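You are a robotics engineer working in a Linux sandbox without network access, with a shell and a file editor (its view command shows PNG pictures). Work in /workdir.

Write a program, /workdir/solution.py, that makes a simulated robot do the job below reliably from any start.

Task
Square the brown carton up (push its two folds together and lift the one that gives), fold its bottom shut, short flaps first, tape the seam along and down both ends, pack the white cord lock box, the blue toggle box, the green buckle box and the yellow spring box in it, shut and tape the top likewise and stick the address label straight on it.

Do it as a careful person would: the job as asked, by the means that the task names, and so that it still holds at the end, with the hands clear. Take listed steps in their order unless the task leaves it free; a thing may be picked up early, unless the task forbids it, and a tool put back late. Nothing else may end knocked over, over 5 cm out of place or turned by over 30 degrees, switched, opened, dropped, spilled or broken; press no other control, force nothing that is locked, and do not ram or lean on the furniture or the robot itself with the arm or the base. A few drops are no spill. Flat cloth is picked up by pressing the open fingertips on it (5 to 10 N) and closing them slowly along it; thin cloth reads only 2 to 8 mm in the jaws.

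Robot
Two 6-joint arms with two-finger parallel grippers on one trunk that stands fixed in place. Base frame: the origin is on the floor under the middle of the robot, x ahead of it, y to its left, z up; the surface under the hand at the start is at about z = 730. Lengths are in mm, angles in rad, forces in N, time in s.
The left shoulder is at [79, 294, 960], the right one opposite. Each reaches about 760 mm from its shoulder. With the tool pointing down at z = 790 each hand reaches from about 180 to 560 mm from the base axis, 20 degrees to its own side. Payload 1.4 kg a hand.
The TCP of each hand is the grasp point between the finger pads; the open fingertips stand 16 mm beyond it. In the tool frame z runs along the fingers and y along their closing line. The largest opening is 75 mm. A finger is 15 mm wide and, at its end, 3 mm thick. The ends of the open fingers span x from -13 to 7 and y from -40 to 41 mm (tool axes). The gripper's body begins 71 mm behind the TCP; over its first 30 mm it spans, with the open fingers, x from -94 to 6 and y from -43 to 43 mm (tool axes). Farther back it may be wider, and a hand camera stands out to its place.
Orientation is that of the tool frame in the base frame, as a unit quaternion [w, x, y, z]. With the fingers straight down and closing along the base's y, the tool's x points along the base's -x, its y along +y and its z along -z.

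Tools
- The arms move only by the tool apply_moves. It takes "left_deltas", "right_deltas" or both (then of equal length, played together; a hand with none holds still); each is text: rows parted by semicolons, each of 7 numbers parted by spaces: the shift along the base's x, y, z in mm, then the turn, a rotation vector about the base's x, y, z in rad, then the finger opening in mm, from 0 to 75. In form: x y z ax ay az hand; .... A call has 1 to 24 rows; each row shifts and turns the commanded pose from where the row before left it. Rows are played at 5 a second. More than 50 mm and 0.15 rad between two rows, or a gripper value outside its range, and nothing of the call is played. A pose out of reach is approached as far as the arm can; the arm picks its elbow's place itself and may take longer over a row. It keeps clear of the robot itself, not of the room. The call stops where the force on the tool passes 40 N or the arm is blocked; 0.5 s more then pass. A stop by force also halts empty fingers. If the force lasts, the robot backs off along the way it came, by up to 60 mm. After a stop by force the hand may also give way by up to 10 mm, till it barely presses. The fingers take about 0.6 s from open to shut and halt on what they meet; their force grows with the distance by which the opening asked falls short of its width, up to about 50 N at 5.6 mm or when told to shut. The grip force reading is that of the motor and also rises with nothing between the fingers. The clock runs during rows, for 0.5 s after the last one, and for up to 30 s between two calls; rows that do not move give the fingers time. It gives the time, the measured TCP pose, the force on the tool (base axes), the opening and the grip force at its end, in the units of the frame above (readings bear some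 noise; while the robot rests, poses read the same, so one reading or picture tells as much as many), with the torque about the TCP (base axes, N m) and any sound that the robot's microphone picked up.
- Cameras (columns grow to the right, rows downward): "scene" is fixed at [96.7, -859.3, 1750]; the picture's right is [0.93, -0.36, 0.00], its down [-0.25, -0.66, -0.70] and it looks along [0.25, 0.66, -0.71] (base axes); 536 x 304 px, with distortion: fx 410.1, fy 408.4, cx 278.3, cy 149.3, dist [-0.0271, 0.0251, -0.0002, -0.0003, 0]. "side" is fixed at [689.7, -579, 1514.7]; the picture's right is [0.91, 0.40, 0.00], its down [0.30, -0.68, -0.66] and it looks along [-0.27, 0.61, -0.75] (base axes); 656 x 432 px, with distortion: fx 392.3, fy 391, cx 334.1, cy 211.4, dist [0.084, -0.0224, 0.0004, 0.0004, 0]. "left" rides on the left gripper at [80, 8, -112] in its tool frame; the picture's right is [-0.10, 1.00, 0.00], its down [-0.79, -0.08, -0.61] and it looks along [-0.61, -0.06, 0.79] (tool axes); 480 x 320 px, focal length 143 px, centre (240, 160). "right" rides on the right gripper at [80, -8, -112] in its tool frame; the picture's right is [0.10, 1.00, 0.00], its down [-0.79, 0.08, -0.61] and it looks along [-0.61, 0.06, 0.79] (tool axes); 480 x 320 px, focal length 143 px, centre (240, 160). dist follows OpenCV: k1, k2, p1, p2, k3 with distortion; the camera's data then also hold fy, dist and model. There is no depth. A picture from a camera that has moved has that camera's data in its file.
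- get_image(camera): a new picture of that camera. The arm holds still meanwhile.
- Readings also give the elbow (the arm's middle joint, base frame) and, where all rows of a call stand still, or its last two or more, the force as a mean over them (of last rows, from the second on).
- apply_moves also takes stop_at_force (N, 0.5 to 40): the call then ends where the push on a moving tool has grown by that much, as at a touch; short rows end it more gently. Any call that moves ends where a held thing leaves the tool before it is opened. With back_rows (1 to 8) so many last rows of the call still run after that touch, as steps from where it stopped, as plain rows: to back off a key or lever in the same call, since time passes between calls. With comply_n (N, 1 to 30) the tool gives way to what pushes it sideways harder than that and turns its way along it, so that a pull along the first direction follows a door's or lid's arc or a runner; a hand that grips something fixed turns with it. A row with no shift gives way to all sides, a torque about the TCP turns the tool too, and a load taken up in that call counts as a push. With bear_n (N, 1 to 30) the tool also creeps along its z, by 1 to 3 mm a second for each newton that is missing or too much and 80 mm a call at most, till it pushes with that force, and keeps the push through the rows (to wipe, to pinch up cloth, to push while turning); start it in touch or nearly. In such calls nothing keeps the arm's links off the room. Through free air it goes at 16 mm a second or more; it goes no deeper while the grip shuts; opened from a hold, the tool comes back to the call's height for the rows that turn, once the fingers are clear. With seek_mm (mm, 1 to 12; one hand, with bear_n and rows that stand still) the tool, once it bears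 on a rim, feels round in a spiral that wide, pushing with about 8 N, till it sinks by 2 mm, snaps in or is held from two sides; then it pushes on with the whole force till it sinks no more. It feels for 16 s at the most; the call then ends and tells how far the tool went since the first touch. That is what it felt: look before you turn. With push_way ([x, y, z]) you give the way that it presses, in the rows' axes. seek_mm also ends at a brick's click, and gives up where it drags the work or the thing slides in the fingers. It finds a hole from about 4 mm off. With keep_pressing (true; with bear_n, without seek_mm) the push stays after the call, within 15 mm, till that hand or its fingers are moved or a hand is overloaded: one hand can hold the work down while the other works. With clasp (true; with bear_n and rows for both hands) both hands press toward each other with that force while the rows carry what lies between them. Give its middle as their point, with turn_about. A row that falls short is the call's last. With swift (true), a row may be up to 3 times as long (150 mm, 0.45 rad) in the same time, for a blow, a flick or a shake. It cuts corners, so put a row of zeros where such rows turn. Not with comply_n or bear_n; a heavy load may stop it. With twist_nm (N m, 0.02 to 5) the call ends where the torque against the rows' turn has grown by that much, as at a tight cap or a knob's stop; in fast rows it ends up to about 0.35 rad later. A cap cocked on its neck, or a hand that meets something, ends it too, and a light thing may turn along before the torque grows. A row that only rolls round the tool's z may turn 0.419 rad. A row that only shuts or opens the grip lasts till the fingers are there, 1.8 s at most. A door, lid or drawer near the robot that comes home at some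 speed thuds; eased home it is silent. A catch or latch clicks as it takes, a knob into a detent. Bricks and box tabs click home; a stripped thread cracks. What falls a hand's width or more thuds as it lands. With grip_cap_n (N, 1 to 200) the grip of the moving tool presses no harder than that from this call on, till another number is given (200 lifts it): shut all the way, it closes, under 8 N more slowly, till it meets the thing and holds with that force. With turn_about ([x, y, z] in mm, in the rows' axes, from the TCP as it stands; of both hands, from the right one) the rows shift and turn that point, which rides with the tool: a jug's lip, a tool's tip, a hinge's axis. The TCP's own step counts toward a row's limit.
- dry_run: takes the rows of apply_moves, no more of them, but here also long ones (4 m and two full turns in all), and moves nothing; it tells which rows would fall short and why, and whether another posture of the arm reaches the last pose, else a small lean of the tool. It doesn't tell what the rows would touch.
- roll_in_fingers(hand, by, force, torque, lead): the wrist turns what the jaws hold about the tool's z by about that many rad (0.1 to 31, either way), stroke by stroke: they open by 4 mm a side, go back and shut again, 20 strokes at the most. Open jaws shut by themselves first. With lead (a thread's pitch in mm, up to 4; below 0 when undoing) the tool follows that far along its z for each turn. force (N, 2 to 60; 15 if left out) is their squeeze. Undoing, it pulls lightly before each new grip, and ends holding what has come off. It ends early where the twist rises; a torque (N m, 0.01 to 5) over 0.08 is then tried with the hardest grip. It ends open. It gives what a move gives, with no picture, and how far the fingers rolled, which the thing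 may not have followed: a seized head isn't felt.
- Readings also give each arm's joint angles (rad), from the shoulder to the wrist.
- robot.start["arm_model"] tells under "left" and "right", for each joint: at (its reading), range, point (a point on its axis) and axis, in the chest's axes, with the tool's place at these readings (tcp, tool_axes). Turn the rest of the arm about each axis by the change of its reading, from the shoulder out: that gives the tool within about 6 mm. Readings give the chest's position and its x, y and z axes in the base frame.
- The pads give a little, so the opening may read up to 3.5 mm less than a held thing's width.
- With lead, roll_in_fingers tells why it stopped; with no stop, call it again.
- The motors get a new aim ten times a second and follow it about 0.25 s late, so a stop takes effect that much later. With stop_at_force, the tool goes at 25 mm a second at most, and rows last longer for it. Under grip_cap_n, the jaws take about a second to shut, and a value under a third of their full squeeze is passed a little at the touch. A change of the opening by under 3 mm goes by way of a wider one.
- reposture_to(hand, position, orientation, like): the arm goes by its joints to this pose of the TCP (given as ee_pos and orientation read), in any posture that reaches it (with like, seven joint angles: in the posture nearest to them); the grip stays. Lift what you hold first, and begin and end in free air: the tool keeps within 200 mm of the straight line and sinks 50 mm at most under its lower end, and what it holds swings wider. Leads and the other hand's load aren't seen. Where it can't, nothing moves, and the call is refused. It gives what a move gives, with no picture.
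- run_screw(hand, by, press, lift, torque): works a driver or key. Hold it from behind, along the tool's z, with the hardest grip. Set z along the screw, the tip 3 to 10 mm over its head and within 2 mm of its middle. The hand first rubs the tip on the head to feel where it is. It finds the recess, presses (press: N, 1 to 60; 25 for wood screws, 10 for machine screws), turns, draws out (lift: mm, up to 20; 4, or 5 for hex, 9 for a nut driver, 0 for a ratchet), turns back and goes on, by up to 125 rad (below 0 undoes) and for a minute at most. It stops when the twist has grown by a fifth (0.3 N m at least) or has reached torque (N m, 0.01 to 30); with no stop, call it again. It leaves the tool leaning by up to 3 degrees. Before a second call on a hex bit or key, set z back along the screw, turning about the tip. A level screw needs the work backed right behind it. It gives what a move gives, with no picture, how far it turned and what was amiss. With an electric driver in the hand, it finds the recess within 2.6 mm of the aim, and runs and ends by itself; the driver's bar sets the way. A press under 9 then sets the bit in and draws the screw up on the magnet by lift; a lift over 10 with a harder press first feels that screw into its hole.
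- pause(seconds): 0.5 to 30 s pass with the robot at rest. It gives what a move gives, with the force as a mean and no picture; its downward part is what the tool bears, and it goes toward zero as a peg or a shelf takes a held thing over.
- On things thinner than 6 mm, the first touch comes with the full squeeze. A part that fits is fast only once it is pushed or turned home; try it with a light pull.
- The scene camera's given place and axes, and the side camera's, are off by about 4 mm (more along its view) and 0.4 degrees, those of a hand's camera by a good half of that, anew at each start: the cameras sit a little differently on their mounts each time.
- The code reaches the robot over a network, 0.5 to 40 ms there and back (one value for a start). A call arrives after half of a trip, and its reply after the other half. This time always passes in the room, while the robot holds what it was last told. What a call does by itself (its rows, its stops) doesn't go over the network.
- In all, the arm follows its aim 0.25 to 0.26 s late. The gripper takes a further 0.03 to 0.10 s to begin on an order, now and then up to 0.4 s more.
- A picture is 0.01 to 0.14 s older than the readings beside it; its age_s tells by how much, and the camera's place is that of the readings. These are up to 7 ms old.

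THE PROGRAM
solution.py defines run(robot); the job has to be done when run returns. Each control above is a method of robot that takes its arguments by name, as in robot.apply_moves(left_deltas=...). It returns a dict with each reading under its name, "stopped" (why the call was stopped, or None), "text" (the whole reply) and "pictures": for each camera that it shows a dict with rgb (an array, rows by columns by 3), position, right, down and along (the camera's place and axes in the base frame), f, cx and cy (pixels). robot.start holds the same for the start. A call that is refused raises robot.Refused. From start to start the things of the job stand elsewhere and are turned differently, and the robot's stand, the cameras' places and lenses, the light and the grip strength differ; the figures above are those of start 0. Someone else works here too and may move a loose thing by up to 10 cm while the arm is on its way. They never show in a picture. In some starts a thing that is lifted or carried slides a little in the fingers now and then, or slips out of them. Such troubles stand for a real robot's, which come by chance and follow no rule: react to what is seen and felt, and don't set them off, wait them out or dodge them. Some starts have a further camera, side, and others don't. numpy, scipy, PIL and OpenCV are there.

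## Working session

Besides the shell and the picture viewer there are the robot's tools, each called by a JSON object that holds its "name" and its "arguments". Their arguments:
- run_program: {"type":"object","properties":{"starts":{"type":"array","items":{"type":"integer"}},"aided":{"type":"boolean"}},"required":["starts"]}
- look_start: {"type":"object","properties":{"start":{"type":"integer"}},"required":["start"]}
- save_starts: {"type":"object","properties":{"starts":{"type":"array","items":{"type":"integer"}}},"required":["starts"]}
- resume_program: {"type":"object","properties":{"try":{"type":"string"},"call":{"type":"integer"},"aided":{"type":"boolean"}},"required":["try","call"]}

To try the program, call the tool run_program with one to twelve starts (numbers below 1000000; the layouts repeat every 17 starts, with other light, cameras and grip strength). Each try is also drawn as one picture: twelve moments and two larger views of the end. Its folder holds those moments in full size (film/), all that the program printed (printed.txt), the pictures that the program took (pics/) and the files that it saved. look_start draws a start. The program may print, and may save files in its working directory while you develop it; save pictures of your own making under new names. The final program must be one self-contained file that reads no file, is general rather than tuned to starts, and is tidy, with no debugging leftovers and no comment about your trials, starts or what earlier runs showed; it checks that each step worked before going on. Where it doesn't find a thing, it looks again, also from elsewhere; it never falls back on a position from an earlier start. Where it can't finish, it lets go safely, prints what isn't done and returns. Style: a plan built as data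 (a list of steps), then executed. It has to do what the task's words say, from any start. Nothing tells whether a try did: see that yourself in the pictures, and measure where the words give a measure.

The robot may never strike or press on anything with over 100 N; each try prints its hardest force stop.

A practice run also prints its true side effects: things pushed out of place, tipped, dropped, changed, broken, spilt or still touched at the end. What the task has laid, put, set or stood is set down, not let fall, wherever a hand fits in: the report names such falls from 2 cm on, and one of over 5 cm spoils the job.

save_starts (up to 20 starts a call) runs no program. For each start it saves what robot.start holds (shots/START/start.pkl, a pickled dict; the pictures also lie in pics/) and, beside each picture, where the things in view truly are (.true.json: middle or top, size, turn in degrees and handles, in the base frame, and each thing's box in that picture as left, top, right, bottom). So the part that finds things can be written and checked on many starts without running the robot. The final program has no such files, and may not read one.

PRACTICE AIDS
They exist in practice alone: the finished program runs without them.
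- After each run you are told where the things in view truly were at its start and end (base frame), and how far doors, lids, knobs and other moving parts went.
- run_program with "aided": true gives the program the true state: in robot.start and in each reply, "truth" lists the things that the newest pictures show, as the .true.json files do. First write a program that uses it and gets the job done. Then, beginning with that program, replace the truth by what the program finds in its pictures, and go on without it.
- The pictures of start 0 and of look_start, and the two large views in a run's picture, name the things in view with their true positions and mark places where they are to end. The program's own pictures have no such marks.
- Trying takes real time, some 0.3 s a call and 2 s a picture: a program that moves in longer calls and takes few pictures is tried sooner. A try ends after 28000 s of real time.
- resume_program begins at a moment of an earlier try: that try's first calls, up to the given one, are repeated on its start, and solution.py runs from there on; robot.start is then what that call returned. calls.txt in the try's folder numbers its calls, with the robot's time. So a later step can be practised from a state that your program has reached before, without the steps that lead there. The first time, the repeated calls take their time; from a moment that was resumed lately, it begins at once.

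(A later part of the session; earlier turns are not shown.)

{"name": "run_program", "arguments": {"starts": [36,37,38,42,44,45,46,47,48,49,53,66], "aided": true}}

```text
start 36: the program ran to its end; ended at 541 s after 290 calls; force stops 0; side effects: none; picture: runs/085_start36/film.png
truly, at the start (base frame, mm): brown carton middle [323.0, 281.0, 732.0], turned -36.0 degrees; white cord lock box middle [174.0, 461.0, 748.0], turned 48.0 degrees; brown carton inside top [299.0, 249.0, 808.0], turned -36.0 degrees; blue toggle box middle [71.0, 510.0, 748.0], turned 39.0 degrees; green buckle box middle [411.0, 481.0, 748.0], turned -129.0 degrees; yellow spring box middle [277.0, 647.0, 748.0], turned -162.0 degrees; address label middle [710.0, 202.0, 805.0], turned -50.0 degrees; brown carton back bottom flap middle [394.0, 125.0, 741.0], turned to 0.0 degrees (shut 90.0, open 0.0); brown carton right bottom flap middle [425.0, 108.0, 734.0], turned to -0.0 degrees (shut 90.0, open 0.0); brown carton front bottom flap middle [273.0, 214.0, 732.0], turned to 0.0 degrees (shut 90.0, open 0.0); brown carton left top flap middle [342.0, 367.0, 738.0], turned to 0.0 degrees (shut 90.0, open 0.0); brown carton left bottom flap middle [247.0, 238.0, 738.0], turned to 0.0 degrees (shut 90.0, open 0.0); brown carton back wall middle [444.0, 193.0, 741.0], turned to 178.0 degrees (shut 90.0, open 0.0); brown carton left wall middle [295.0, 302.0, 738.0], turned to 2.0 degrees (shut 90.0, open 0.0); brown carton right wall middle [472.0, 172.0, 734.0], turned to 2.0 degrees (shut 90.0, open 0.0); brown carton front top flap middle [372.0, 349.0, 732.0], turned to 0.0 degrees (shut 90.0, open 0.0)
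truly, at the end (base frame, mm): brown carton middle [455.0, 167.0, 732.0], turned -68.0 degrees; white cord lock box middle [174.0, 461.0, 748.0], turned 48.0 degrees; brown carton inside top [418.0, 152.0, 808.0], turned -68.0 degrees; blue toggle box middle [71.0, 510.0, 748.0], turned 39.0 degrees; green buckle box middle [411.0, 481.0, 748.0], turned -129.0 degrees; yellow spring box middle [277.0, 647.0, 748.0], turned -162.0 degrees; address label middle [710.0, 202.0, 805.0], turned -50.0 degrees; brown carton left bottom flap middle [368.0, 170.0, 738.0], turned to 0.2 degrees (shut 90.0, open 0.0); brown carton left wall middle [442.0, 200.0, 738.0], turned to 2.0 degrees (shut 90.0, open 0.0); brown carton front bottom flap middle [377.0, 136.0, 732.0], turned to 0.1 degrees (shut 90.0, open 0.0); brown carton left top flap middle [516.0, 229.0, 738.0], turned to -0.0 degrees (shut 90.0, open 0.0); brown carton front top flap middle [533.0, 198.0, 732.0], turned to 0.3 degrees (shut 90.0, open 0.0); brown carton right bottom flap middle [449.0, -35.0, 734.0], turned to -0.0 degrees (shut 90.0, open 0.0); brown carton back bottom flap middle [433.0, -3.0, 741.0], turned to 0.5 degrees (shut 90.0, open 0.0); brown carton back wall middle [510.0, 28.0, 741.0], turned to 178.0 degrees (shut 90.0, open 0.0); brown carton back top flap middle [588.0, 59.0, 741.0], turned to 0.4 degrees (shut 90.0, open 0.0)
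truly, parts that move: brown carton back bottom flap turns from 90 (shut) to 0 (open) degrees: 0 at the start, 0 to 0.6 on the way, 0.5 at the end; brown carton right bottom flap turns from 90 (shut) to 0 (open) degrees: -0 at the start, -0.3 to 0.1 on the way, -0 at the end; brown carton front bottom flap turns from 90 (shut) to 0 (open) degrees: 0 at the start, -0.1 to 0.1 on the way, 0.1 at the end; brown carton left top flap turns from 90 (shut) to 0 (open) degrees: 0 at the start, -0.1 to 0.2 on the way, -0 at the end; brown carton left bottom flap turns from 90 (shut) to 0 (open) degrees: 0 at the start, 0 to 0.4 on the way, 0.2 at the end; brown carton back wall turns from 90 (shut) to 0 (open) degrees: 178 at the start, 178 to 178 on the way, 178 at the end; brown carton left wall turns from 90 (shut) to 0 (open) degrees: 2 at the start, 2 to 2 on the way, 2 at the end; brown carton right wall turns from 90 (shut) to 0 (open) degrees: 2 at the start, 2 to 2 on the way, 2 at the end
END step 1 failed #290 sim 541 real 905 cpu 103 pics 82

start 37: the program ran to its end; ended at 1584 s after 939 calls; force stops 0; side effects: none; picture: runs/085_start37/film.png
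truly, at the start (base frame, mm): white cord lock box middle [338.0, 340.0, 748.0], turned 19.0 degrees; brown carton inside top [427.0, 41.0, 808.0], turned -99.0 degrees; blue toggle box middle [306.0, 223.0, 748.0], turned -28.0 degrees; green buckle box middle [527.0, 240.0, 748.0], turned 88.0 degrees; yellow spring box middle [605.0, 399.0, 748.0], turned 111.0 degrees; address label middle [632.0, -307.0, 805.0], turned -54.0 degrees; brown carton back bottom flap middle [359.0, -100.0, 741.0], turned to 0.0 degrees (shut 90.0, open 0.0); brown carton front bottom flap middle [383.0, 48.0, 732.0], turned to 0.0 degrees (shut 90.0, open 0.0); brown carton left bottom flap middle [392.0, 82.0, 738.0], turned to 0.0 degrees (shut 90.0, open 0.0); brown carton back wall middle [441.0, -113.0, 741.0], turned to 178.0 degrees (shut 90.0, open 0.0); brown carton left wall middle [471.0, 69.0, 738.0], turned to 2.0 degrees (shut 90.0, open 0.0); brown carton back top flap middle [524.0, -127.0, 741.0], turned to 0.0 degrees (shut 90.0, open 0.0); brown carton left top flap middle [550.0, 57.0, 738.0], turned to 0.0 degrees (shut 90.0, open 0.0); brown carton front top flap middle [548.0, 21.0, 732.0], turned to 0.0 degrees (shut 90.0, open 0.0); carton leaflet middle [732.0, 84.0, 863.0], turned -105.0 degrees
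truly, at the end (base frame, mm): brown carton middle [499.0, 11.0, 777.0], turned -39.0 degrees; white cord lock box middle [413.0, -5.0, 755.0], turned -131.0 degrees; brown carton inside top [450.0, -48.0, 738.0], turned -39.0 degrees; blue toggle box middle [464.0, -45.0, 751.0], turned -131.0 degrees; green buckle box middle [397.0, -7.0, 791.0], turned -130.0 degrees; yellow spring box middle [448.0, -46.0, 787.0], turned 50.0 degrees; address label middle [423.0, -73.0, 825.0], turned 52.0 degrees; red tape gun middle [404.0, -430.0, 759.0], turned -11.0 degrees; brown carton back wall middle [399.0, -105.0, 777.0], turned to 88.8 degrees (shut 90.0, open 0.0); brown carton back top flap middle [423.0, -76.0, 823.0], turned to 90.3 degrees (shut 90.0, open 0.0); brown carton right top flap middle [507.0, -93.0, 813.0], turned to 99.2 degrees (shut 90.0, open 0.0); brown carton left wall middle [362.0, 24.0, 777.0], turned to 91.2 degrees (shut 90.0, open 0.0); brown carton left top flap middle [391.0, -1.0, 819.0], turned to 90.0 degrees (shut 90.0, open 0.0); brown carton back bottom flap middle [423.0, -76.0, 732.0], turned to 90.0 degrees (shut 90.0, open 0.0); brown carton right wall middle [535.0, -118.0, 777.0], turned to 91.2 degrees (shut 90.0, open 0.0); brown carton front top flap middle [475.0, -18.0, 823.0], turned to 90.2 degrees (shut 90.0, open 0.0)
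truly, parts that move: brown carton back bottom flap turns from 90 (shut) to 0 (open) degrees: 0 at the start, 0 to 90.7 on the way, 90 at the end; brown carton front bottom flap turns from 90 (shut) to 0 (open) degrees: 0 at the start, 0 to 90.8 on the way, 90 at the end; brown carton left bottom flap turns from 90 (shut) to 0 (open) degrees: 0 at the start, 0 to 163.7 on the way, 89.7 at the end; brown carton back wall turns from 90 (shut) to 0 (open) degrees: 178 at the start, 45 to 178 on the way, 88.8 at the end; brown carton left wall turns from 90 (shut) to 0 (open) degrees: 2 at the start, 2 to 135 on the way, 91.2 at the end; brown carton back top flap turns from 90 (shut) to 0 (open) degrees: 0 at the start, -0.6 to 90.6 on the way, 90.3 at the end; brown carton left top flap turns from 90 (shut) to 0 (open) degrees: 0 at the start, 0 to 97.5 on the way, 90 at the end; brown carton front top flap turns from 90 (shut) to 0 (open) degrees: 0 at the start, -0.8 to 90.3 on the way, 90.2 at the end
END step 28 done #939 sim 1584 real 2608 cpu 103 pics 287

start 38: the program ran to its end; ended at 1808 s after 1089 calls; force stops 0; side effects: none; picture: runs/085_start38/film.png
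truly, at the start (base frame, mm): white cord lock box middle [525.0, 378.0, 748.0], turned 149.0 degrees; brown carton inside top [408.0, 23.0, 808.0], turned -90.0 degrees; blue toggle box middle [325.0, 371.0, 748.0], turned -108.0 degrees; green buckle box middle [616.0, 167.0, 748.0], turned -173.0 degrees; yellow spring box middle [493.0, 209.0, 748.0], turned 143.0 degrees; address label middle [643.0, -357.0, 805.0], turned -90.0 degrees; brown carton left bottom flap middle [368.0, 58.0, 738.0], turned to 0.0 degrees (shut 90.0, open 0.0); brown carton front bottom flap middle [364.0, 23.0, 732.0], turned to 0.0 degrees (shut 90.0, open 0.0); brown carton back bottom flap middle [364.0, -127.0, 741.0], turned to 0.0 degrees (shut 90.0, open 0.0); brown carton left wall middle [448.0, 58.0, 738.0], turned to 2.0 degrees (shut 90.0, open 0.0); brown carton right bottom flap middle [368.0, -162.0, 734.0], turned to -0.0 degrees (shut 90.0, open 0.0); brown carton back wall middle [448.0, -127.0, 741.0], turned to 178.0 degrees (shut 90.0, open 0.0); brown carton left top flap middle [528.0, 58.0, 738.0], turned to 0.0 degrees (shut 90.0, open 0.0); brown carton right wall middle [448.0, -162.0, 734.0], turned to 2.0 degrees (shut 90.0, open 0.0); brown carton front top flap middle [532.0, 23.0, 732.0], turned to 0.0 degrees (shut 90.0, open 0.0); brown carton back top flap middle [532.0, -127.0, 741.0], turned to 0.0 degrees (shut 90.0, open 0.0)
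truly, at the end (base frame, mm): white cord lock box middle [460.0, 109.0, 755.0], turned -10.0 degrees; brown carton inside top [451.0, 61.0, 738.0], turned -99.0 degrees; blue toggle box middle [454.0, 50.0, 751.0], turned -11.0 degrees; green buckle box middle [462.0, 120.0, 791.0], turned -9.0 degrees; yellow spring box middle [453.0, 59.0, 787.0], turned -11.0 degrees; address label middle [418.0, 63.0, 825.0], turned -9.0 degrees; brown carton left top flap middle [463.0, 133.0, 819.0], turned to 89.9 degrees (shut 90.0, open 0.0); brown carton left wall middle [469.0, 171.0, 777.0], turned to 89.7 degrees (shut 90.0, open 0.0); brown carton back top flap middle [413.0, 66.0, 823.0], turned to 90.2 degrees (shut 90.0, open 0.0); brown carton back wall middle [375.0, 72.0, 777.0], turned to 90.3 degrees (shut 90.0, open 0.0); red tape gun middle [479.0, -458.0, 759.0], turned 0.0 degrees; brown carton left bottom flap middle [463.0, 133.0, 735.0], turned to 89.7 degrees (shut 90.0, open 0.0); brown carton front top flap middle [489.0, 55.0, 823.0], turned to 90.1 degrees (shut 90.0, open 0.0); brown carton right wall middle [434.0, -50.0, 777.0], turned to 89.7 degrees (shut 90.0, open 0.0); brown carton back bottom flap middle [413.0, 66.0, 732.0], turned to 90.0 degrees (shut 90.0, open 0.0); brown carton right top flap middle [439.0, -13.0, 813.0], turned to 98.8 degrees (shut 90.0, open 0.0)
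truly, parts that move: brown carton left bottom flap turns from 90 (shut) to 0 (open) degrees: 0 at the start, 0 to 161.7 on the way, 89.7 at the end; brown carton front bottom flap turns from 90 (shut) to 0 (open) degrees: 0 at the start, -1.5 to 90.8 on the way, 90 at the end; brown carton back bottom flap turns from 90 (shut) to 0 (open) degrees: 0 at the start, -1.5 to 90.9 on the way, 90 at the end; brown carton left wall turns from 90 (shut) to 0 (open) degrees: 2 at the start, 2 to 135 on the way, 89.7 at the end; brown carton right bottom flap turns from 90 (shut) to 0 (open) degrees: -0 at the start, -0 to 163.5 on the way, 95.4 at the end; brown carton back wall turns from 90 (shut) to 0 (open) degrees: 178 at the start, 45 to 178 on the way, 90.3 at the end; brown carton left top flap turns from 90 (shut) to 0 (open) degrees: 0 at the start, 0 to 97.3 on the way, 89.9 at the end; brown carton right wall turns from 90 (shut) to 0 (open) degrees: 2 at the start, 2 to 135 on the way, 89.7 at the end
END step 28 done #1089 sim 1808 real 3003 cpu 132 pics 351

start 42: the program ran to its end; ended at 640 s after 247 calls; force stops 0; side effects: none; picture: runs/085_start42/film.png
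truly, at the start (base frame, mm): brown carton middle [362.0, 39.0, 732.0], turned -82.0 degrees; white cord lock box middle [350.0, 257.0, 748.0], turned 120.0 degrees; brown carton inside top [322.0, 34.0, 808.0], turned -82.0 degrees; blue toggle box middle [375.0, 363.0, 748.0], turned 6.0 degrees; green buckle box middle [483.0, 292.0, 748.0], turned -109.0 degrees; yellow spring box middle [568.0, 93.0, 748.0], turned 106.0 degrees; address label middle [534.0, -265.0, 805.0], turned -110.0 degrees; brown carton front bottom flap middle [279.0, 27.0, 732.0], turned to 0.0 degrees (shut 90.0, open 0.0); brown carton back bottom flap middle [300.0, -121.0, 741.0], turned to 0.0 degrees (shut 90.0, open 0.0); brown carton left bottom flap middle [277.0, 63.0, 738.0], turned to 0.0 degrees (shut 90.0, open 0.0); brown carton back wall middle [383.0, -109.0, 741.0], turned to 178.0 degrees (shut 90.0, open 0.0); brown carton left wall middle [357.0, 74.0, 738.0], turned to 2.0 degrees (shut 90.0, open 0.0); brown carton left top flap middle [436.0, 86.0, 738.0], turned to 0.0 degrees (shut 90.0, open 0.0); brown carton right wall middle [388.0, -144.0, 734.0], turned to 2.0 degrees (shut 90.0, open 0.0); brown carton front top flap middle [445.0, 51.0, 732.0], turned to 0.0 degrees (shut 90.0, open 0.0); brown carton back top flap middle [466.0, -97.0, 741.0], turned to 0.0 degrees (shut 90.0, open 0.0)
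truly, at the end (base frame, mm): white cord lock box middle [525.0, 414.0, 748.0], turned 179.0 degrees; brown carton inside top [322.0, 32.0, 808.0], turned -82.0 degrees; blue toggle box middle [375.0, 363.0, 748.0], turned 6.0 degrees; green buckle box middle [520.0, 323.0, 748.0], turned -156.0 degrees; yellow spring box middle [553.0, 237.0, 748.0], turned 104.0 degrees; address label middle [534.0, -265.0, 805.0], turned -110.0 degrees; brown carton left bottom flap middle [277.0, 61.0, 738.0], turned to 0.3 degrees (shut 90.0, open 0.0); brown carton left wall middle [356.0, 73.0, 738.0], turned to 2.0 degrees (shut 90.0, open 0.0); brown carton right wall middle [388.0, -145.0, 734.0], turned to 2.0 degrees (shut 90.0, open 0.0); red tape gun middle [503.0, -427.0, 759.0], turned 2.0 degrees; brown carton back bottom flap middle [300.0, -122.0, 741.0], turned to 0.0 degrees (shut 90.0, open 0.0); label feeder middle [559.0, -274.0, 767.0], turned -110.0 degrees; brown carton back wall middle [383.0, -110.0, 741.0], turned to 178.0 degrees (shut 90.0, open 0.0); brown carton left top flap middle [435.0, 85.0, 738.0], turned to 0.0 degrees (shut 90.0, open 0.0); brown carton front bottom flap middle [279.0, 26.0, 732.0], turned to 0.0 degrees (shut 90.0, open 0.0); brown carton back top flap middle [466.0, -98.0, 741.0], turned to 0.0 degrees (shut 90.0, open 0.0)
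truly, parts that move: brown carton front bottom flap turns from 90 (shut) to 0 (open) degrees: 0 at the start, 0 to 0 on the way, 0 at the end; brown carton back bottom flap turns from 90 (shut) to 0 (open) degrees: 0 at the start, 0 to 0 on the way, 0 at the end; brown carton left bottom flap turns from 90 (shut) to 0 (open) degrees: 0 at the start, 0 to 0.4 on the way, 0.3 at the end; brown carton back wall turns from 90 (shut) to 0 (open) degrees: 178 at the start, 178 to 178 on the way, 178 at the end; brown carton left wall turns from 90 (shut) to 0 (open) degrees: 2 at the start, 2 to 2 on the way, 2 at the end; brown carton left top flap turns from 90 (shut) to 0 (open) degrees: 0 at the start, 0 to 0 on the way, 0 at the end; brown carton right wall turns from 90 (shut) to 0 (open) degrees: 2 at the start, 2 to 2 on the way, 2 at the end; brown carton front top flap turns from 90 (shut) to 0 (open) degrees: 0 at the start, 0 to 0 on the way, 0 at the end
END step 1 failed #247 sim 640 real 1165 cpu 275 pics 64

start 44: the program ran to its end; ended at 2003 s after 1151 calls; force stops 0; side effects: none; picture: runs/085_start44/film.png
truly, at the start (base frame, mm): white cord lock box middle [570.0, 158.0, 748.0], turned 14.0 degrees; brown carton inside top [472.0, -46.0, 808.0], turned -96.0 degrees; blue toggle box middle [483.0, 324.0, 748.0], turned -38.0 degrees; green buckle box middle [713.0, 143.0, 748.0], turned 82.0 degrees; yellow spring box middle [691.0, 337.0, 748.0], turned 1.0 degrees; address label middle [680.0, -236.0, 805.0], turned -107.0 degrees; brown carton back bottom flap middle [411.0, -190.0, 741.0], turned to 0.0 degrees (shut 90.0, open 0.0); brown carton front bottom flap middle [428.0, -41.0, 732.0], turned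 to 0.0 degrees (shut 90.0, open 0.0); brown carton right bottom flap middle [411.0, -226.0, 734.0], turned to -0.0 degrees (shut 90.0, open 0.0); brown carton left bottom flap middle [436.0, -7.0, 738.0], turned to 0.0 degrees (shut 90.0, open 0.0); brown carton back wall middle [495.0, -199.0, 741.0], turned to 178.0 degrees (shut 90.0, open 0.0); brown carton right wall middle [491.0, -235.0, 734.0], turned to 2.0 degrees (shut 90.0, open 0.0); brown carton left wall middle [515.0, -16.0, 738.0], turned to 2.0 degrees (shut 90.0, open 0.0); brown carton back top flap middle [578.0, -209.0, 741.0], turned to 0.0 degrees (shut 90.0, open 0.0); brown carton front top flap middle [595.0, -60.0, 732.0], turned to 0.0 degrees (shut 90.0, open 0.0); brown carton right top flap middle [570.0, -243.0, 734.0], turned to -0.0 degrees (shut 90.0, open 0.0)
truly, at the end (base frame, mm): brown carton middle [564.0, 43.0, 777.0], turned -99.0 degrees; blue toggle box middle [513.0, 39.0, 751.0], turned 172.0 degrees; green buckle box middle [515.0, 50.0, 787.0], turned 171.0 degrees; yellow spring box middle [526.0, 117.0, 791.0], turned 171.0 degrees; address label middle [455.0, 64.0, 825.0], turned -7.0 degrees; brown carton left top flap middle [500.0, 127.0, 819.0], turned to 89.8 degrees (shut 90.0, open 0.0); brown carton left wall middle [506.0, 165.0, 777.0], turned to 89.8 degrees (shut 90.0, open 0.0); brown carton back top flap middle [450.0, 60.0, 823.0], turned to 90.1 degrees (shut 90.0, open 0.0); brown carton back wall middle [412.0, 66.0, 777.0], turned to 90.2 degrees (shut 90.0, open 0.0); brown carton right wall middle [471.0, -56.0, 777.0], turned to 89.8 degrees (shut 90.0, open 0.0); red tape gun middle [552.0, -416.0, 759.0], turned -4.0 degrees; brown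 carton right top flap middle [477.0, -19.0, 813.0], turned to 99.2 degrees (shut 90.0, open 0.0); brown carton back bottom flap middle [450.0, 60.0, 732.0], turned to 90.0 degrees (shut 90.0, open 0.0); brown carton front top flap middle [527.0, 49.0, 823.0], turned to 90.1 degrees (shut 90.0, open 0.0); brown carton right bottom flap middle [477.0, -19.0, 739.0], turned to 95.8 degrees (shut 90.0, open 0.0); brown carton front bottom flap middle [527.0, 49.0, 732.0], turned to 90.0 degrees (shut 90.0, open 0.0)
truly, parts that move: brown carton back bottom flap turns from 90 (shut) to 0 (open) degrees: 0 at the start, -1.4 to 90.9 on the way, 90 at the end; brown carton front bottom flap turns from 90 (shut) to 0 (open) degrees: 0 at the start, -1.5 to 90.9 on the way, 90 at the end; brown carton right bottom flap turns from 90 (shut) to 0 (open) degrees: -0 at the start, -0 to 163.7 on the way, 95.8 at the end; brown carton left bottom flap turns from 90 (shut) to 0 (open) degrees: 0 at the start, 0 to 163.9 on the way, 89.7 at the end; brown carton back wall turns from 90 (shut) to 0 (open) degrees: 178 at the start, 45 to 178 on the way, 90.2 at the end; brown carton right wall turns from 90 (shut) to 0 (open) degrees: 2 at the start, 2 to 135 on the way, 89.8 at the end; brown carton left wall turns from 90 (shut) to 0 (open) degrees: 2 at the start, 2 to 135 on the way, 89.8 at the end; brown carton back top flap turns from 90 (shut) to 0 (open) degrees: 0 at the start, -0.9 to 90.8 on the way, 90.1 at the end
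END step 28 done #1151 sim 2003 real 3463 cpu 282 pics 375

start 45: the program ran to its end; ended at 1697 s after 976 calls; force stops 0; side effects: none; picture: runs/085_start45/film.png
truly, at the start (base frame, mm): brown carton middle [392.0, 102.0, 732.0], turned -62.0 degrees; white cord lock box middle [595.0, 243.0, 748.0], turned -92.0 degrees; brown carton inside top [357.0, 84.0, 808.0], turned -62.0 degrees; blue toggle box middle [619.0, 440.0, 748.0], turned -49.0 degrees; green buckle box middle [408.0, 334.0, 748.0], turned -169.0 degrees; yellow spring box middle [446.0, 452.0, 748.0], turned -135.0 degrees; address label middle [623.0, -159.0, 805.0], turned -111.0 degrees; red tape gun middle [566.0, -358.0, 759.0], turned 1.0 degrees; brown carton left top flap middle [446.0, 171.0, 738.0], turned to 0.0 degrees (shut 90.0, open 0.0); brown carton left wall middle [375.0, 133.0, 738.0], turned to 2.0 degrees (shut 90.0, open 0.0); brown carton front top flap middle [466.0, 142.0, 732.0], turned to 0.0 degrees (shut 90.0, open 0.0); brown carton left bottom flap middle [305.0, 96.0, 738.0], turned to 0.0 degrees (shut 90.0, open 0.0); brown carton right bottom flap middle [408.0, -99.0, 734.0], turned to -0.0 degrees (shut 90.0, open 0.0); label feeder middle [648.0, -168.0, 767.0], turned -111.0 degrees; brown carton back bottom flap middle [388.0, -70.0, 741.0], turned to 0.0 degrees (shut 90.0, open 0.0); brown carton front bottom flap middle [318.0, 63.0, 732.0], turned to 0.0 degrees (shut 90.0, open 0.0)
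truly, at the end (base frame, mm): white cord lock box middle [430.0, 109.0, 755.0], turned 177.0 degrees; brown carton inside top [418.0, 61.0, 738.0], turned -90.0 degrees; blue toggle box middle [419.0, 52.0, 751.0], turned 178.0 degrees; green buckle box middle [417.0, 120.0, 791.0], turned 0.0 degrees; yellow spring box middle [421.0, 58.0, 787.0], turned -1.0 degrees; address label middle [389.0, 65.0, 825.0], turned -180.0 degrees; brown carton left top flap middle [419.0, 134.0, 819.0], turned to 89.8 degrees (shut 90.0, open 0.0); brown carton left wall middle [418.0, 172.0, 777.0], turned to 89.2 degrees (shut 90.0, open 0.0); brown carton back top flap middle [379.0, 59.0, 823.0], turned to 90.1 degrees (shut 90.0, open 0.0); brown carton back wall middle [341.0, 60.0, 777.0], turned to 90.8 degrees (shut 90.0, open 0.0); brown carton left bottom flap middle [419.0, 134.0, 735.0], turned to 89.7 degrees (shut 90.0, open 0.0); brown carton front top flap middle [457.0, 61.0, 823.0], turned to 90.1 degrees (shut 90.0, open 0.0); brown carton right wall middle [417.0, -52.0, 777.0], turned to 89.2 degrees (shut 90.0, open 0.0); brown carton right top flap middle [417.0, -14.0, 813.0], turned to 99.1 degrees (shut 90.0, open 0.0); brown carton back bottom flap middle [379.0, 59.0, 732.0], turned to 90.0 degrees (shut 90.0, open 0.0); red tape gun middle [568.0, -358.0, 759.0], turned 0.0 degrees
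truly, parts that move: brown carton left top flap turns from 90 (shut) to 0 (open) degrees: 0 at the start, 0 to 97.2 on the way, 89.8 at the end; brown carton left wall turns from 90 (shut) to 0 (open) degrees: 2 at the start, 2 to 135 on the way, 89.2 at the end; brown carton front top flap turns from 90 (shut) to 0 (open) degrees: 0 at the start, -0.8 to 90.3 on the way, 90.1 at the end; brown carton left bottom flap turns from 90 (shut) to 0 (open) degrees: 0 at the start, 0 to 163.1 on the way, 89.7 at the end; brown carton right bottom flap turns from 90 (shut) to 0 (open) degrees: -0 at the start, -0 to 163.8 on the way, 93.8 at the end; brown carton back bottom flap turns from 90 (shut) to 0 (open) degrees: 0 at the start, 0 to 90.8 on the way, 90 at the end; brown carton front bottom flap turns from 90 (shut) to 0 (open) degrees: 0 at the start, 0 to 90.9 on the way, 90 at the end; brown carton back top flap turns from 90 (shut) to 0 (open) degrees: 0 at the start, -0.9 to 90.8 on the way, 90.1 at the end
END step 28 done #976 sim 1697 real 2802 cpu 143 pics 310

start 46: the program ran to its end; ended at 1689 s after 1000 calls; force stops 0; side effects: none; picture: runs/085_start46/film.png
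truly, at the start (base frame, mm): brown carton middle [313.0, 14.0, 732.0], turned -78.0 degrees; white cord lock box middle [428.0, 255.0, 748.0], turned 20.0 degrees; brown carton inside top [274.0, 6.0, 808.0], turned -78.0 degrees; blue toggle box middle [240.0, 374.0, 748.0], turned -153.0 degrees; green buckle box middle [542.0, 69.0, 748.0], turned -104.0 degrees; yellow spring box middle [406.0, 441.0, 748.0], turned -133.0 degrees; address label middle [543.0, -307.0, 805.0], turned -90.0 degrees; brown carton back bottom flap middle [261.0, -149.0, 741.0], turned to 0.0 degrees (shut 90.0, open 0.0); brown carton front bottom flap middle [231.0, -3.0, 732.0], turned to 0.0 degrees (shut 90.0, open 0.0); brown carton back wall middle [343.0, -132.0, 741.0], turned to 178.0 degrees (shut 90.0, open 0.0); brown carton left bottom flap middle [227.0, 32.0, 738.0], turned to 0.0 degrees (shut 90.0, open 0.0); brown carton left wall middle [305.0, 49.0, 738.0], turned to 2.0 degrees (shut 90.0, open 0.0); brown carton right bottom flap middle [272.0, -183.0, 734.0], turned to -0.0 degrees (shut 90.0, open 0.0); brown carton right wall middle [350.0, -167.0, 734.0], turned to 2.0 degrees (shut 90.0, open 0.0); brown carton back top flap middle [425.0, -115.0, 741.0], turned to 0.0 degrees (shut 90.0, open 0.0); brown carton front top flap middle [395.0, 31.0, 732.0], turned to 0.0 degrees (shut 90.0, open 0.0)
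truly, at the end (base frame, mm): brown carton middle [516.0, 46.0, 777.0], turned -98.0 degrees; white cord lock box middle [456.0, 108.0, 755.0], turned 172.0 degrees; brown carton inside top [440.0, 56.0, 738.0], turned -98.0 degrees; blue toggle box middle [453.0, 45.0, 751.0], turned -8.0 degrees; green buckle box middle [453.0, 117.0, 791.0], turned 171.0 degrees; address label middle [406.0, 60.0, 825.0], turned -8.0 degrees; red tape gun middle [377.0, -406.0, 759.0], turned -1.0 degrees; brown carton left top flap middle [451.0, 127.0, 819.0], turned to 89.9 degrees (shut 90.0, open 0.0); brown carton left wall middle [455.0, 165.0, 777.0], turned to 88.4 degrees (shut 90.0, open 0.0); brown carton back top flap middle [401.0, 58.0, 823.0], turned to 90.3 degrees (shut 90.0, open 0.0); brown carton back wall middle [363.0, 63.0, 777.0], turned to 91.6 degrees (shut 90.0, open 0.0); brown carton left bottom flap middle [451.0, 127.0, 735.0], turned to 89.7 degrees (shut 90.0, open 0.0); label feeder middle [569.0, -307.0, 767.0], turned -90.0 degrees; brown carton front top flap middle [478.0, 51.0, 823.0], turned to 90.1 degrees (shut 90.0, open 0.0); brown carton right wall middle [424.0, -56.0, 777.0], turned to 88.4 degrees (shut 90.0, open 0.0); brown carton right top flap middle [429.0, -19.0, 813.0], turned to 98.8 degrees (shut 90.0, open 0.0)
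truly, parts that move: brown carton back bottom flap turns from 90 (shut) to 0 (open) degrees: 0 at the start, -1.4 to 90.6 on the way, 90 at the end; brown carton front bottom flap turns from 90 (shut) to 0 (open) degrees: 0 at the start, -1.5 to 90.7 on the way, 90 at the end; brown carton back wall turns from 90 (shut) to 0 (open) degrees: 178 at the start, 45 to 178 on the way, 91.6 at the end; brown carton left bottom flap turns from 90 (shut) to 0 (open) degrees: 0 at the start, 0 to 161.8 on the way, 89.7 at the end; brown carton left wall turns from 90 (shut) to 0 (open) degrees: 2 at the start, 2 to 135 on the way, 88.4 at the end; brown carton right bottom flap turns from 90 (shut) to 0 (open) degrees: -0 at the start, -0 to 163.4 on the way, 93 at the end; brown carton right wall turns from 90 (shut) to 0 (open) degrees: 2 at the start, 2 to 135 on the way, 88.4 at the end; brown carton back top flap turns from 90 (shut) to 0 (open) degrees: 0 at the start, -0.4 to 90.6 on the way, 90.3 at the end
END step 28 done #1000 sim 1689 real 2935 cpu 170 pics 323

start 47: the program ran to its end; ended at 1611 s after 958 calls; force stops 0; side effects: none; picture: runs/085_start47/film.png
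truly, at the start (base frame, mm): brown carton middle [359.0, -25.0, 732.0], turned -108.0 degrees; white cord lock box middle [285.0, 203.0, 748.0], turned 167.0 degrees; brown carton inside top [321.0, -12.0, 808.0], turned -108.0 degrees; blue toggle box middle [428.0, 277.0, 748.0], turned -100.0 degrees; green buckle box middle [444.0, 391.0, 748.0], turned 150.0 degrees; yellow spring box middle [243.0, 337.0, 748.0], turned -137.0 degrees; address label middle [617.0, -326.0, 805.0], turned -111.0 degrees; brown carton front bottom flap middle [279.0, 1.0, 732.0], turned to 0.0 degrees (shut 90.0, open 0.0); brown carton left bottom flap middle [293.0, 33.0, 738.0], turned to 0.0 degrees (shut 90.0, open 0.0); brown carton left wall middle [370.0, 9.0, 738.0], turned to 2.0 degrees (shut 90.0, open 0.0); brown carton back bottom flap middle [233.0, -142.0, 741.0], turned to 0.0 degrees (shut 90.0, open 0.0); brown carton back wall middle [313.0, -167.0, 741.0], turned to 178.0 degrees (shut 90.0, open 0.0); brown carton right bottom flap middle [226.0, -176.0, 734.0], turned to -0.0 degrees (shut 90.0, open 0.0); brown carton left top flap middle [446.0, -15.0, 738.0], turned to 0.0 degrees (shut 90.0, open 0.0); brown carton front top flap middle [439.0, -50.0, 732.0], turned to 0.0 degrees (shut 90.0, open 0.0); brown carton right wall middle [302.0, -201.0, 734.0], turned to 2.0 degrees (shut 90.0, open 0.0)
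truly, at the end (base frame, mm): brown carton middle [511.0, 51.0, 777.0], turned -91.0 degrees; white cord lock box middle [450.0, 106.0, 755.0], turned -1.0 degrees; brown carton inside top [434.0, 53.0, 738.0], turned -91.0 degrees; green buckle box middle [440.0, 115.0, 791.0], turned -2.0 degrees; yellow spring box middle [441.0, 54.0, 788.0], turned -1.0 degrees; address label middle [400.0, 52.0, 825.0], turned -1.0 degrees; red tape gun middle [369.0, -430.0, 759.0], turned 7.0 degrees; brown carton left top flap middle [436.0, 128.0, 819.0], turned to 90.0 degrees (shut 90.0, open 0.0); brown carton left wall middle [437.0, 166.0, 777.0], turned to 90.8 degrees (shut 90.0, open 0.0); brown carton back top flap middle [396.0, 56.0, 823.0], turned to 90.3 degrees (shut 90.0, open 0.0); brown carton back wall middle [358.0, 57.0, 777.0], turned to 89.2 degrees (shut 90.0, open 0.0); brown carton left bottom flap middle [436.0, 128.0, 735.0], turned to 89.7 degrees (shut 90.0, open 0.0); brown carton front top flap middle [473.0, 52.0, 823.0], turned to 90.1 degrees (shut 90.0, open 0.0); brown carton right wall middle [431.0, -58.0, 777.0], turned to 90.8 degrees (shut 90.0, open 0.0); brown carton back bottom flap middle [396.0, 56.0, 732.0], turned to 90.0 degrees (shut 90.0, open 0.0); brown carton right top flap middle [433.0, -20.0, 813.0], turned to 99.3 degrees (shut 90.0, open 0.0)
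truly, parts that move: brown carton front bottom flap turns from 90 (shut) to 0 (open) degrees: 0 at the start, -1.5 to 90.8 on the way, 90 at the end; brown carton left bottom flap turns from 90 (shut) to 0 (open) degrees: 0 at the start, 0 to 160.2 on the way, 89.7 at the end; brown carton left wall turns from 90 (shut) to 0 (open) degrees: 2 at the start, 2 to 135 on the way, 90.8 at the end; brown carton back bottom flap turns from 90 (shut) to 0 (open) degrees: 0 at the start, -1.4 to 90.7 on the way, 90 at the end; brown carton back wall turns from 90 (shut) to 0 (open) degrees: 178 at the start, 45 to 178 on the way, 89.2 at the end; brown carton right bottom flap turns from 90 (shut) to 0 (open) degrees: -0 at the start, -0 to 163.6 on the way, 89.7 at the end; brown carton left top flap turns from 90 (shut) to 0 (open) degrees: 0 at the start, 0 to 97.1 on the way, 90 at the end; brown carton front top flap turns from 90 (shut) to 0 (open) degrees: 0 at the start, -0.5 to 90.3 on the way, 90.1 at the end
END step 28 done #958 sim 1611 real 2735 cpu 131 pics 301

start 48: the program ran to its end; ended at 1500 s after 692 calls; force stops 0; side effects: none; picture: runs/085_start48/film.png
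truly, at the start (base frame, mm): white cord lock box middle [544.0, 272.0, 748.0], turned -104.0 degrees; brown carton inside top [435.0, 57.0, 808.0], turned -83.0 degrees; blue toggle box middle [667.0, 385.0, 748.0], turned 144.0 degrees; green buckle box middle [483.0, 432.0, 748.0], turned 172.0 degrees; yellow spring box middle [604.0, 493.0, 748.0], turned -177.0 degrees; address label middle [745.0, -164.0, 805.0], turned -115.0 degrees; brown carton front bottom flap middle [391.0, 52.0, 732.0], turned to 0.0 degrees (shut 90.0, open 0.0); brown carton left bottom flap middle [391.0, 87.0, 738.0], turned to 0.0 degrees (shut 90.0, open 0.0); brown carton back bottom flap middle [408.0, -97.0, 741.0], turned to 0.0 degrees (shut 90.0, open 0.0); brown carton left wall middle [470.0, 97.0, 738.0], turned to 2.0 degrees (shut 90.0, open 0.0); brown carton back wall middle [491.0, -87.0, 741.0], turned to 178.0 degrees (shut 90.0, open 0.0); brown carton left top flap middle [550.0, 106.0, 738.0], turned to 0.0 degrees (shut 90.0, open 0.0); brown carton back top flap middle [575.0, -78.0, 741.0], turned to 0.0 degrees (shut 90.0, open 0.0)
truly, at the end (base frame, mm): white cord lock box middle [544.0, 272.0, 748.0], turned -104.0 degrees; brown carton inside top [494.0, -45.0, 891.0], turned 131.0 degrees; blue toggle box middle [667.0, 385.0, 748.0], turned 144.0 degrees; green buckle box middle [483.0, 432.0, 748.0], turned 172.0 degrees; yellow spring box middle [604.0, 493.0, 748.0], turned -177.0 degrees; address label middle [745.0, -164.0, 805.0], turned -115.0 degrees; brown carton back bottom flap middle [460.0, -65.0, 897.0], turned to 90.2 degrees (shut 90.0, open 0.0); brown carton right bottom flap middle [443.0, 13.0, 893.0], turned to 91.1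 degrees (shut 90.0, open 0.0); red tape gun middle [485.0, -261.0, 817.0], turned -138.0 degrees; brown carton front bottom flap middle [523.0, -20.0, 897.0], turned to 90.4 degrees (shut 90.0, open 0.0); brown carton back wall middle [431.0, -90.0, 851.0], turned to 92.6 degrees (shut 90.0, open 0.0); brown carton right wall middle [419.0, 42.0, 851.0], turned to 87.4 degrees (shut 90.0, open 0.0); brown carton left bottom flap middle [541.0, -98.0, 887.0], turned to 99.9 degrees (shut 90.0, open 0.0); brown carton left wall middle [564.0, -128.0, 851.0], turned to 87.4 degrees (shut 90.0, open 0.0); brown carton back top flap middle [431.0, -90.0, 768.0], turned to 0.6 degrees (shut 90.0, open 0.0); brown carton left top flap middle [564.0, -128.0, 772.0], turned to -0.0 degrees (shut 90.0, open 0.0)
truly, parts that move: brown carton front bottom flap turns from 90 (shut) to 0 (open) degrees: 0 at the start, -14.2 to 90.6 on the way, 90.4 at the end; brown carton left bottom flap turns from 90 (shut) to 0 (open) degrees: 0 at the start, 0 to 165.4 on the way, 99.9 at the end; brown carton back bottom flap turns from 90 (shut) to 0 (open) degrees: 0 at the start, -11.7 to 90.4 on the way, 90.2 at the end; brown carton left wall turns from 90 (shut) to 0 (open) degrees: 2 at the start, 2 to 135 on the way, 87.4 at the end; brown carton back wall turns from 90 (shut) to 0 (open) degrees: 178 at the start, 45 to 178 on the way, 92.6 at the end; brown carton left top flap turns from 90 (shut) to 0 (open) degrees: 0 at the start, 0 to 0 on the way, -0 at the end; brown carton back top flap turns from 90 (shut) to 0 (open) degrees: 0 at the start, -1.8 to 1.2 on the way, 0.6 at the end; brown carton front top flap turns from 90 (shut) to 0 (open) degrees: 0 at the start,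 -0.9 to 3.1 on the way, 1.5 at the end
END step 10 failed #692 sim 1500 real 2642 cpu 534 pics 247

start 49: the program ran to its end; ended at 2509 s after 1346 calls; force stops 1, the hardest at 40 N; side effects: none; picture: runs/085_start49/film.png
truly, at the start (base frame, mm): white cord lock box middle [453.0, 36.0, 748.0], turned 8.0 degrees; brown carton inside top [299.0, -123.0, 808.0], turned -136.0 degrees; blue toggle box middle [534.0, 186.0, 748.0], turned 44.0 degrees; green buckle box middle [572.0, -15.0, 748.0], turned 141.0 degrees; yellow spring box middle [644.0, 65.0, 748.0], turned -93.0 degrees; address label middle [303.0, -485.0, 805.0], turned -148.0 degrees; brown carton front top flap middle [385.0, -213.0, 732.0], turned to 0.0 degrees (shut 90.0, open 0.0); brown carton back top flap middle [276.0, -316.0, 741.0], turned to 0.0 degrees (shut 90.0, open 0.0); brown carton left top flap middle [407.0, -186.0, 738.0], turned to 0.0 degrees (shut 90.0, open 0.0); brown carton right top flap middle [248.0, -338.0, 734.0], turned to -0.0 degrees (shut 90.0, open 0.0); brown carton left wall middle [352.0, -128.0, 738.0], turned to 2.0 degrees (shut 90.0, open 0.0); brown carton back wall middle [219.0, -256.0, 741.0], turned to 178.0 degrees (shut 90.0, open 0.0); carton leaflet middle [626.0, -296.0, 863.0], turned -130.0 degrees; brown carton left bottom flap middle [297.0, -70.0, 738.0], turned to 0.0 degrees (shut 90.0, open 0.0); label feeder middle [317.0, -507.0, 767.0], turned -148.0 degrees; brown carton front bottom flap middle [269.0, -92.0, 732.0], turned to 0.0 degrees (shut 90.0, open 0.0)
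truly, at the end (base frame, mm): 
truly, parts that move: brown carton front top flap turns from 90 (shut) to 0 (open) degrees: 0 at the start, -1.5 to 1.6 on the way, 0.7 at the end; brown carton back top flap turns from 90 (shut) to 0 (open) degrees: 0 at the start, -1.5 to 2.2 on the way, 0.8 at the end; brown carton left top flap turns from 90 (shut) to 0 (open) degrees: 0 at the start, 0 to 1.4 on the way, 1 at the end; brown carton right top flap turns from 90 (shut) to 0 (open) degrees: -0 at the start, -0.1 to -0 on the way, -0.1 at the end; brown carton left wall turns from 90 (shut) to 0 (open) degrees: 2 at the start, 2 to 135 on the way, 92.2 at the end; brown carton back wall turns from 90 (shut) to 0 (open) degrees: 178 at the start, 45 to 178 on the way, 87.8 at the end; brown carton left bottom flap turns from 90 (shut) to 0 (open) degrees: 0 at the start, 0 to 158.5 on the way, 89.9 at the end; brown carton front bottom flap turns from 90 (shut) to 0 (open) degrees: 0 at the start, -1.5 to 90.7 on the way, 90.2 at the end
/workdir/lib0.py:142: RuntimeWarning: Mean of empty slice.
  R=Rot.align_vectors(np.vstack([Y-Y.mean(0)]+VY),np.vstack([X-X.mean(0)]+VX))[0].as_matrix()
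  ret = ret.dtype.type(ret / rcount)
END step 16 time #1346 sim 2509 real 4123 cpu 597 pics 452

start 53: the program ran to its end; ended at 524 s after 283 calls; force stops 0; side effects: none; picture: runs/085_start53/film.png
truly, at the start (base frame, mm): brown carton middle [323.0, 281.0, 732.0], turned -36.0 degrees; white cord lock box middle [174.0, 461.0, 748.0], turned 48.0 degrees; brown carton inside top [299.0, 249.0, 808.0], turned -36.0 degrees; blue toggle box middle [71.0, 510.0, 748.0], turned 39.0 degrees; green buckle box middle [411.0, 481.0, 748.0], turned -129.0 degrees; yellow spring box middle [277.0, 647.0, 748.0], turned -162.0 degrees; address label middle [710.0, 202.0, 805.0], turned -50.0 degrees; brown carton back bottom flap middle [394.0, 125.0, 741.0], turned to 0.0 degrees (shut 90.0, open 0.0); brown carton right bottom flap middle [425.0, 108.0, 734.0], turned to -0.0 degrees (shut 90.0, open 0.0); brown carton front bottom flap middle [273.0, 214.0, 732.0], turned to 0.0 degrees (shut 90.0, open 0.0); brown carton left bottom flap middle [247.0, 238.0, 738.0], turned to 0.0 degrees (shut 90.0, open 0.0); brown carton back wall middle [444.0, 193.0, 741.0], turned to 178.0 degrees (shut 90.0, open 0.0); brown carton right wall middle [472.0, 172.0, 734.0], turned to 2.0 degrees (shut 90.0, open 0.0); brown carton left wall middle [295.0, 302.0, 738.0], turned to 2.0 degrees (shut 90.0, open 0.0); brown carton left top flap middle [342.0, 367.0, 738.0], turned to 0.0 degrees (shut 90.0, open 0.0); brown carton back top flap middle [493.0, 260.0, 741.0], turned to 0.0 degrees (shut 90.0, open 0.0)
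truly, at the end (base frame, mm): brown carton middle [418.0, 186.0, 732.0], turned -69.0 degrees; white cord lock box middle [174.0, 461.0, 748.0], turned 48.0 degrees; brown carton inside top [381.0, 172.0, 808.0], turned -69.0 degrees; blue toggle box middle [71.0, 510.0, 748.0], turned 39.0 degrees; green buckle box middle [411.0, 481.0, 748.0], turned -129.0 degrees; yellow spring box middle [277.0, 647.0, 748.0], turned -162.0 degrees; address label middle [710.0, 202.0, 805.0], turned -50.0 degrees; brown carton left bottom flap middle [331.0, 190.0, 738.0], turned to 0.0 degrees (shut 90.0, open 0.0); brown carton left wall middle [406.0, 219.0, 738.0], turned to 2.0 degrees (shut 90.0, open 0.0); brown carton front bottom flap middle [340.0, 156.0, 732.0], turned to 0.3 degrees (shut 90.0, open 0.0); brown carton left top flap middle [480.0, 247.0, 738.0], turned to -0.2 degrees (shut 90.0, open 0.0); brown carton front top flap middle [496.0, 216.0, 732.0], turned to 0.5 degrees (shut 90.0, open 0.0); brown carton back bottom flap middle [393.0, 16.0, 741.0], turned to 0.4 degrees (shut 90.0, open 0.0); brown carton back wall middle [472.0, 46.0, 741.0], turned to 178.0 degrees (shut 90.0, open 0.0)
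truly, parts that move: brown carton back bottom flap turns from 90 (shut) to 0 (open) degrees: 0 at the start, 0 to 0.4 on the way, 0.4 at the end; brown carton right bottom flap turns from 90 (shut) to 0 (open) degrees: -0 at the start, -0.1 to 0.2 on the way, -0.1 at the end; brown carton front bottom flap turns from 90 (shut) to 0 (open) degrees: 0 at the start, 0 to 0.4 on the way, 0.3 at the end; brown carton left bottom flap turns from 90 (shut) to 0 (open) degrees: 0 at the start, 0 to 0.1 on the way, 0 at the end; brown carton back wall turns from 90 (shut) to 0 (open) degrees: 178 at the start, 178 to 178 on the way, 178 at the end; brown carton right wall turns from 90 (shut) to 0 (open) degrees: 2 at the start, 2 to 2 on the way, 2 at the end; brown carton left wall turns from 90 (shut) to 0 (open) degrees: 2 at the start, 2 to 2 on the way, 2 at the end; brown carton left top flap turns from 90 (shut) to 0 (open) degrees: 0 at the start, -0.3 to 0.2 on the way, -0.2 at the end
END step 1 failed #283 sim 524 real 841 cpu 100 pics 79

start 66: the program ran to its end; ended at 2324 s after 1139 calls; force stops 0; side effects: pk gun is still touched; picture: runs/085_start66/film.png
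truly, at the start (base frame, mm): white cord lock box middle [453.0, 36.0, 748.0], turned 8.0 degrees; brown carton inside top [299.0, -123.0, 808.0], turned -136.0 degrees; blue toggle box middle [534.0, 186.0, 748.0], turned 44.0 degrees; green buckle box middle [572.0, -15.0, 748.0], turned 141.0 degrees; yellow spring box middle [644.0, 65.0, 748.0], turned -93.0 degrees; address label middle [303.0, -485.0, 805.0], turned -148.0 degrees; brown carton front top flap middle [385.0, -213.0, 732.0], turned to 0.0 degrees (shut 90.0, open 0.0); brown carton back top flap middle [276.0, -316.0, 741.0], turned to 0.0 degrees (shut 90.0, open 0.0); brown carton left top flap middle [407.0, -186.0, 738.0], turned to 0.0 degrees (shut 90.0, open 0.0); brown carton left bottom flap middle [297.0, -70.0, 738.0], turned to 0.0 degrees (shut 90.0, open 0.0); carton leaflet middle [626.0, -296.0, 863.0], turned -130.0 degrees; brown carton left wall middle [352.0, -128.0, 738.0], turned to 2.0 degrees (shut 90.0, open 0.0); brown carton back wall middle [219.0, -256.0, 741.0], turned to 178.0 degrees (shut 90.0, open 0.0); brown carton front bottom flap middle [269.0, -92.0, 732.0], turned to 0.0 degrees (shut 90.0, open 0.0); label feeder middle [317.0, -507.0, 767.0], turned -148.0 degrees; brown carton back bottom flap middle [161.0, -195.0, 741.0], turned to 0.0 degrees (shut 90.0, open 0.0)
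truly, at the end (base frame, mm): white cord lock box middle [465.0, -551.0, 748.0], turned -25.0 degrees; brown carton inside top [394.0, -70.0, 891.0], turned 99.0 degrees; blue toggle box middle [534.0, 186.0, 748.0], turned 44.0 degrees; green buckle box middle [405.0, 145.0, 748.0], turned -156.0 degrees; yellow spring box middle [644.0, 65.0, 748.0], turned -93.0 degrees; address label middle [303.0, -485.0, 805.0], turned -148.0 degrees; brown carton right wall middle [375.0, 43.0, 851.0], turned to 87.5 degrees (shut 90.0, open 0.0); brown carton right bottom flap middle [380.0, 6.0, 888.0], turned to 98.3 degrees (shut 90.0, open 0.0); red tape gun middle [246.0, -202.0, 804.0], turned 124.0 degrees; brown carton right top flap middle [376.0, 43.0, 772.0], turned to -0.1 degrees (shut 90.0, open 0.0); brown carton left wall middle [411.0, -178.0, 851.0], turned to 87.5 degrees (shut 90.0, open 0.0); brown carton left top flap middle [411.0, -178.0, 772.0], turned to 0.0 degrees (shut 90.0, open 0.0); brown carton back bottom flap middle [355.0, -70.0, 897.0], turned to 90.3 degrees (shut 90.0, open 0.0); brown carton front bottom flap middle [432.0, -64.0, 897.0], turned to 90.4 degrees (shut 90.0, open 0.0); brown carton back wall middle [317.0, -76.0, 851.0], turned to 92.5 degrees (shut 90.0, open 0.0); brown carton left bottom flap middle [407.0, -140.0, 889.0], turned to 96.8 degrees (shut 90.0, open 0.0)
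truly, parts that move: brown carton front top flap turns from 90 (shut) to 0 (open) degrees: 0 at the start, -1.8 to 5.4 on the way, 1 at the end; brown carton back top flap turns from 90 (shut) to 0 (open) degrees: 0 at the start, -0.2 to 1.5 on the way, 0.5 at the end; brown carton left top flap turns from 90 (shut) to 0 (open) degrees: 0 at the start, 0 to 0 on the way, 0 at the end; brown carton left bottom flap turns from 90 (shut) to 0 (open) degrees: 0 at the start, 0 to 159.9 on the way, 96.8 at the end; brown carton left wall turns from 90 (shut) to 0 (open) degrees: 2 at the start, 2 to 135 on the way, 87.5 at the end; brown carton back wall turns from 90 (shut) to 0 (open) degrees: 178 at the start, 45 to 178 on the way, 92.5 at the end; brown carton front bottom flap turns from 90 (shut) to 0 (open) degrees: 0 at the start, -1.5 to 90.5 on the way, 90.4 at the end; brown carton back bottom flap turns from 90 (shut) to 0 (open) degrees: 0 at the start, -1.4 to 90.6 on the way, 90.3 at the end
END step 11 troubles #1139 sim 2324 real 3843 cpu 587 pics 378
```

```bash
cd /workdir; tools/tr 85 | cut -c1-170
```

```text
-- 36
#88 open the flat carton: not yet as it should be
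#142 open the flat carton: not yet as it should be
#182 open the flat carton: not yet as it should be
#219 open the flat carton: (right hand): the arm was blocked
#244 open the flat carton: (right hand): the arm was blocked
#283 open the flat carton: (right hand): the arm was blocked
-- 37
#89 open the flat carton: not yet as it should be
-- 38
#440 pack box 1 of 4: the yellow spring box has moved
#553 pack box 2 of 4: (left hand): the held thing left the tool
#670 pack box 4 of 4: (left hand): the held thing left the tool
-- 42
#111 open the flat carton: the left arm falls short
#138 open the flat carton: the left arm falls short
#164 open the flat carton: the left arm falls short
#190 open the flat carton: the left arm falls short
#214 open the flat carton: the left arm falls short
#239 open the flat carton: the left arm falls short
-- 44
#199 fold the near bottom flap: the long flap does not fold
-- 45
#872 stick the address label on: no free way for the hands
-- 46
#467 pack box 2 of 4: the blue toggle box has moved
-- 47
-- 48
#177 fold the short bottom flaps: the carton does not get to its place
#237 fold the short bottom flaps: the carton does not get to its place
#292 fold the short bottom flaps: the carton is no longer where it was
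#551 tape the bottom from the other end: (right hand): the held thing left the tool
#619 tape the bottom from the other end: the gun has moved
#633 tape the bottom from the other end: no place to work on the carton
#647 tape the bottom from the other end: no place to work on the carton
#661 tape the bottom from the other end: no place to work on the carton
#675 tape the bottom from the other end: no place to work on the carton
-- 49
#57 open the flat carton: no free way for the right arm
#86 open the flat carton: no free way for the right arm
#628 lay the carton on its side: no free way for the right arm
#668 lay the carton on its side: no free way for the right arm
#710 lay the carton on its side: no free way for the right arm
#825 pack box 1 of 4: (left hand): the force on the tool passed its limit at 40 N (the readings are from after the stop)
#982 pack box 3 of 4: no box can be taken
#1122 pack box 4 of 4: the fingers missed the yellow spring box
#1164 pack box 4 of 4: no box can be taken
#1227 pack box 4 of 4: the yellow spring box has moved
#1291 pack box 4 of 4: no box can be taken
#1322 pack box 4 of 4: the carton does not get to its place
#1346 pack box 4 of 4: the carton does not get to its place
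-- 53
#79 open the flat carton: (right hand): the arm was blocked (hand on something outside)
#134 open the flat carton: not yet as it should be
#174 open the flat carton: not yet as it should be
#210 open the flat carton: (right hand): the arm was blocked
#235 open the flat carton: (right hand): the arm was blocked
#275 open the flat carton: (right hand): the arm was blocked
-- 66
#79 find the things: not found: label
#156 find the things: not found: gun, label
#239 find the things: not found: label
#325 find the things: not found: label
#383 open the flat carton: the white cord lock box has moved
#404 open the flat carton: no free way for the right arm
#428 open the flat carton: no free way for the right arm
#457 open the flat carton: no free way for the right arm
#486 open the flat carton: no free way for the right arm
#708 lay the tape gun ready: no place for the gun
#747 lay the tape gun ready: no free way for the right arm
#1050 lay the carton on its side: no free way for the right arm
#1094 lay the carton on its side: no free way for the right arm
#1139 lay the carton on its side: no free way for the right arm
```

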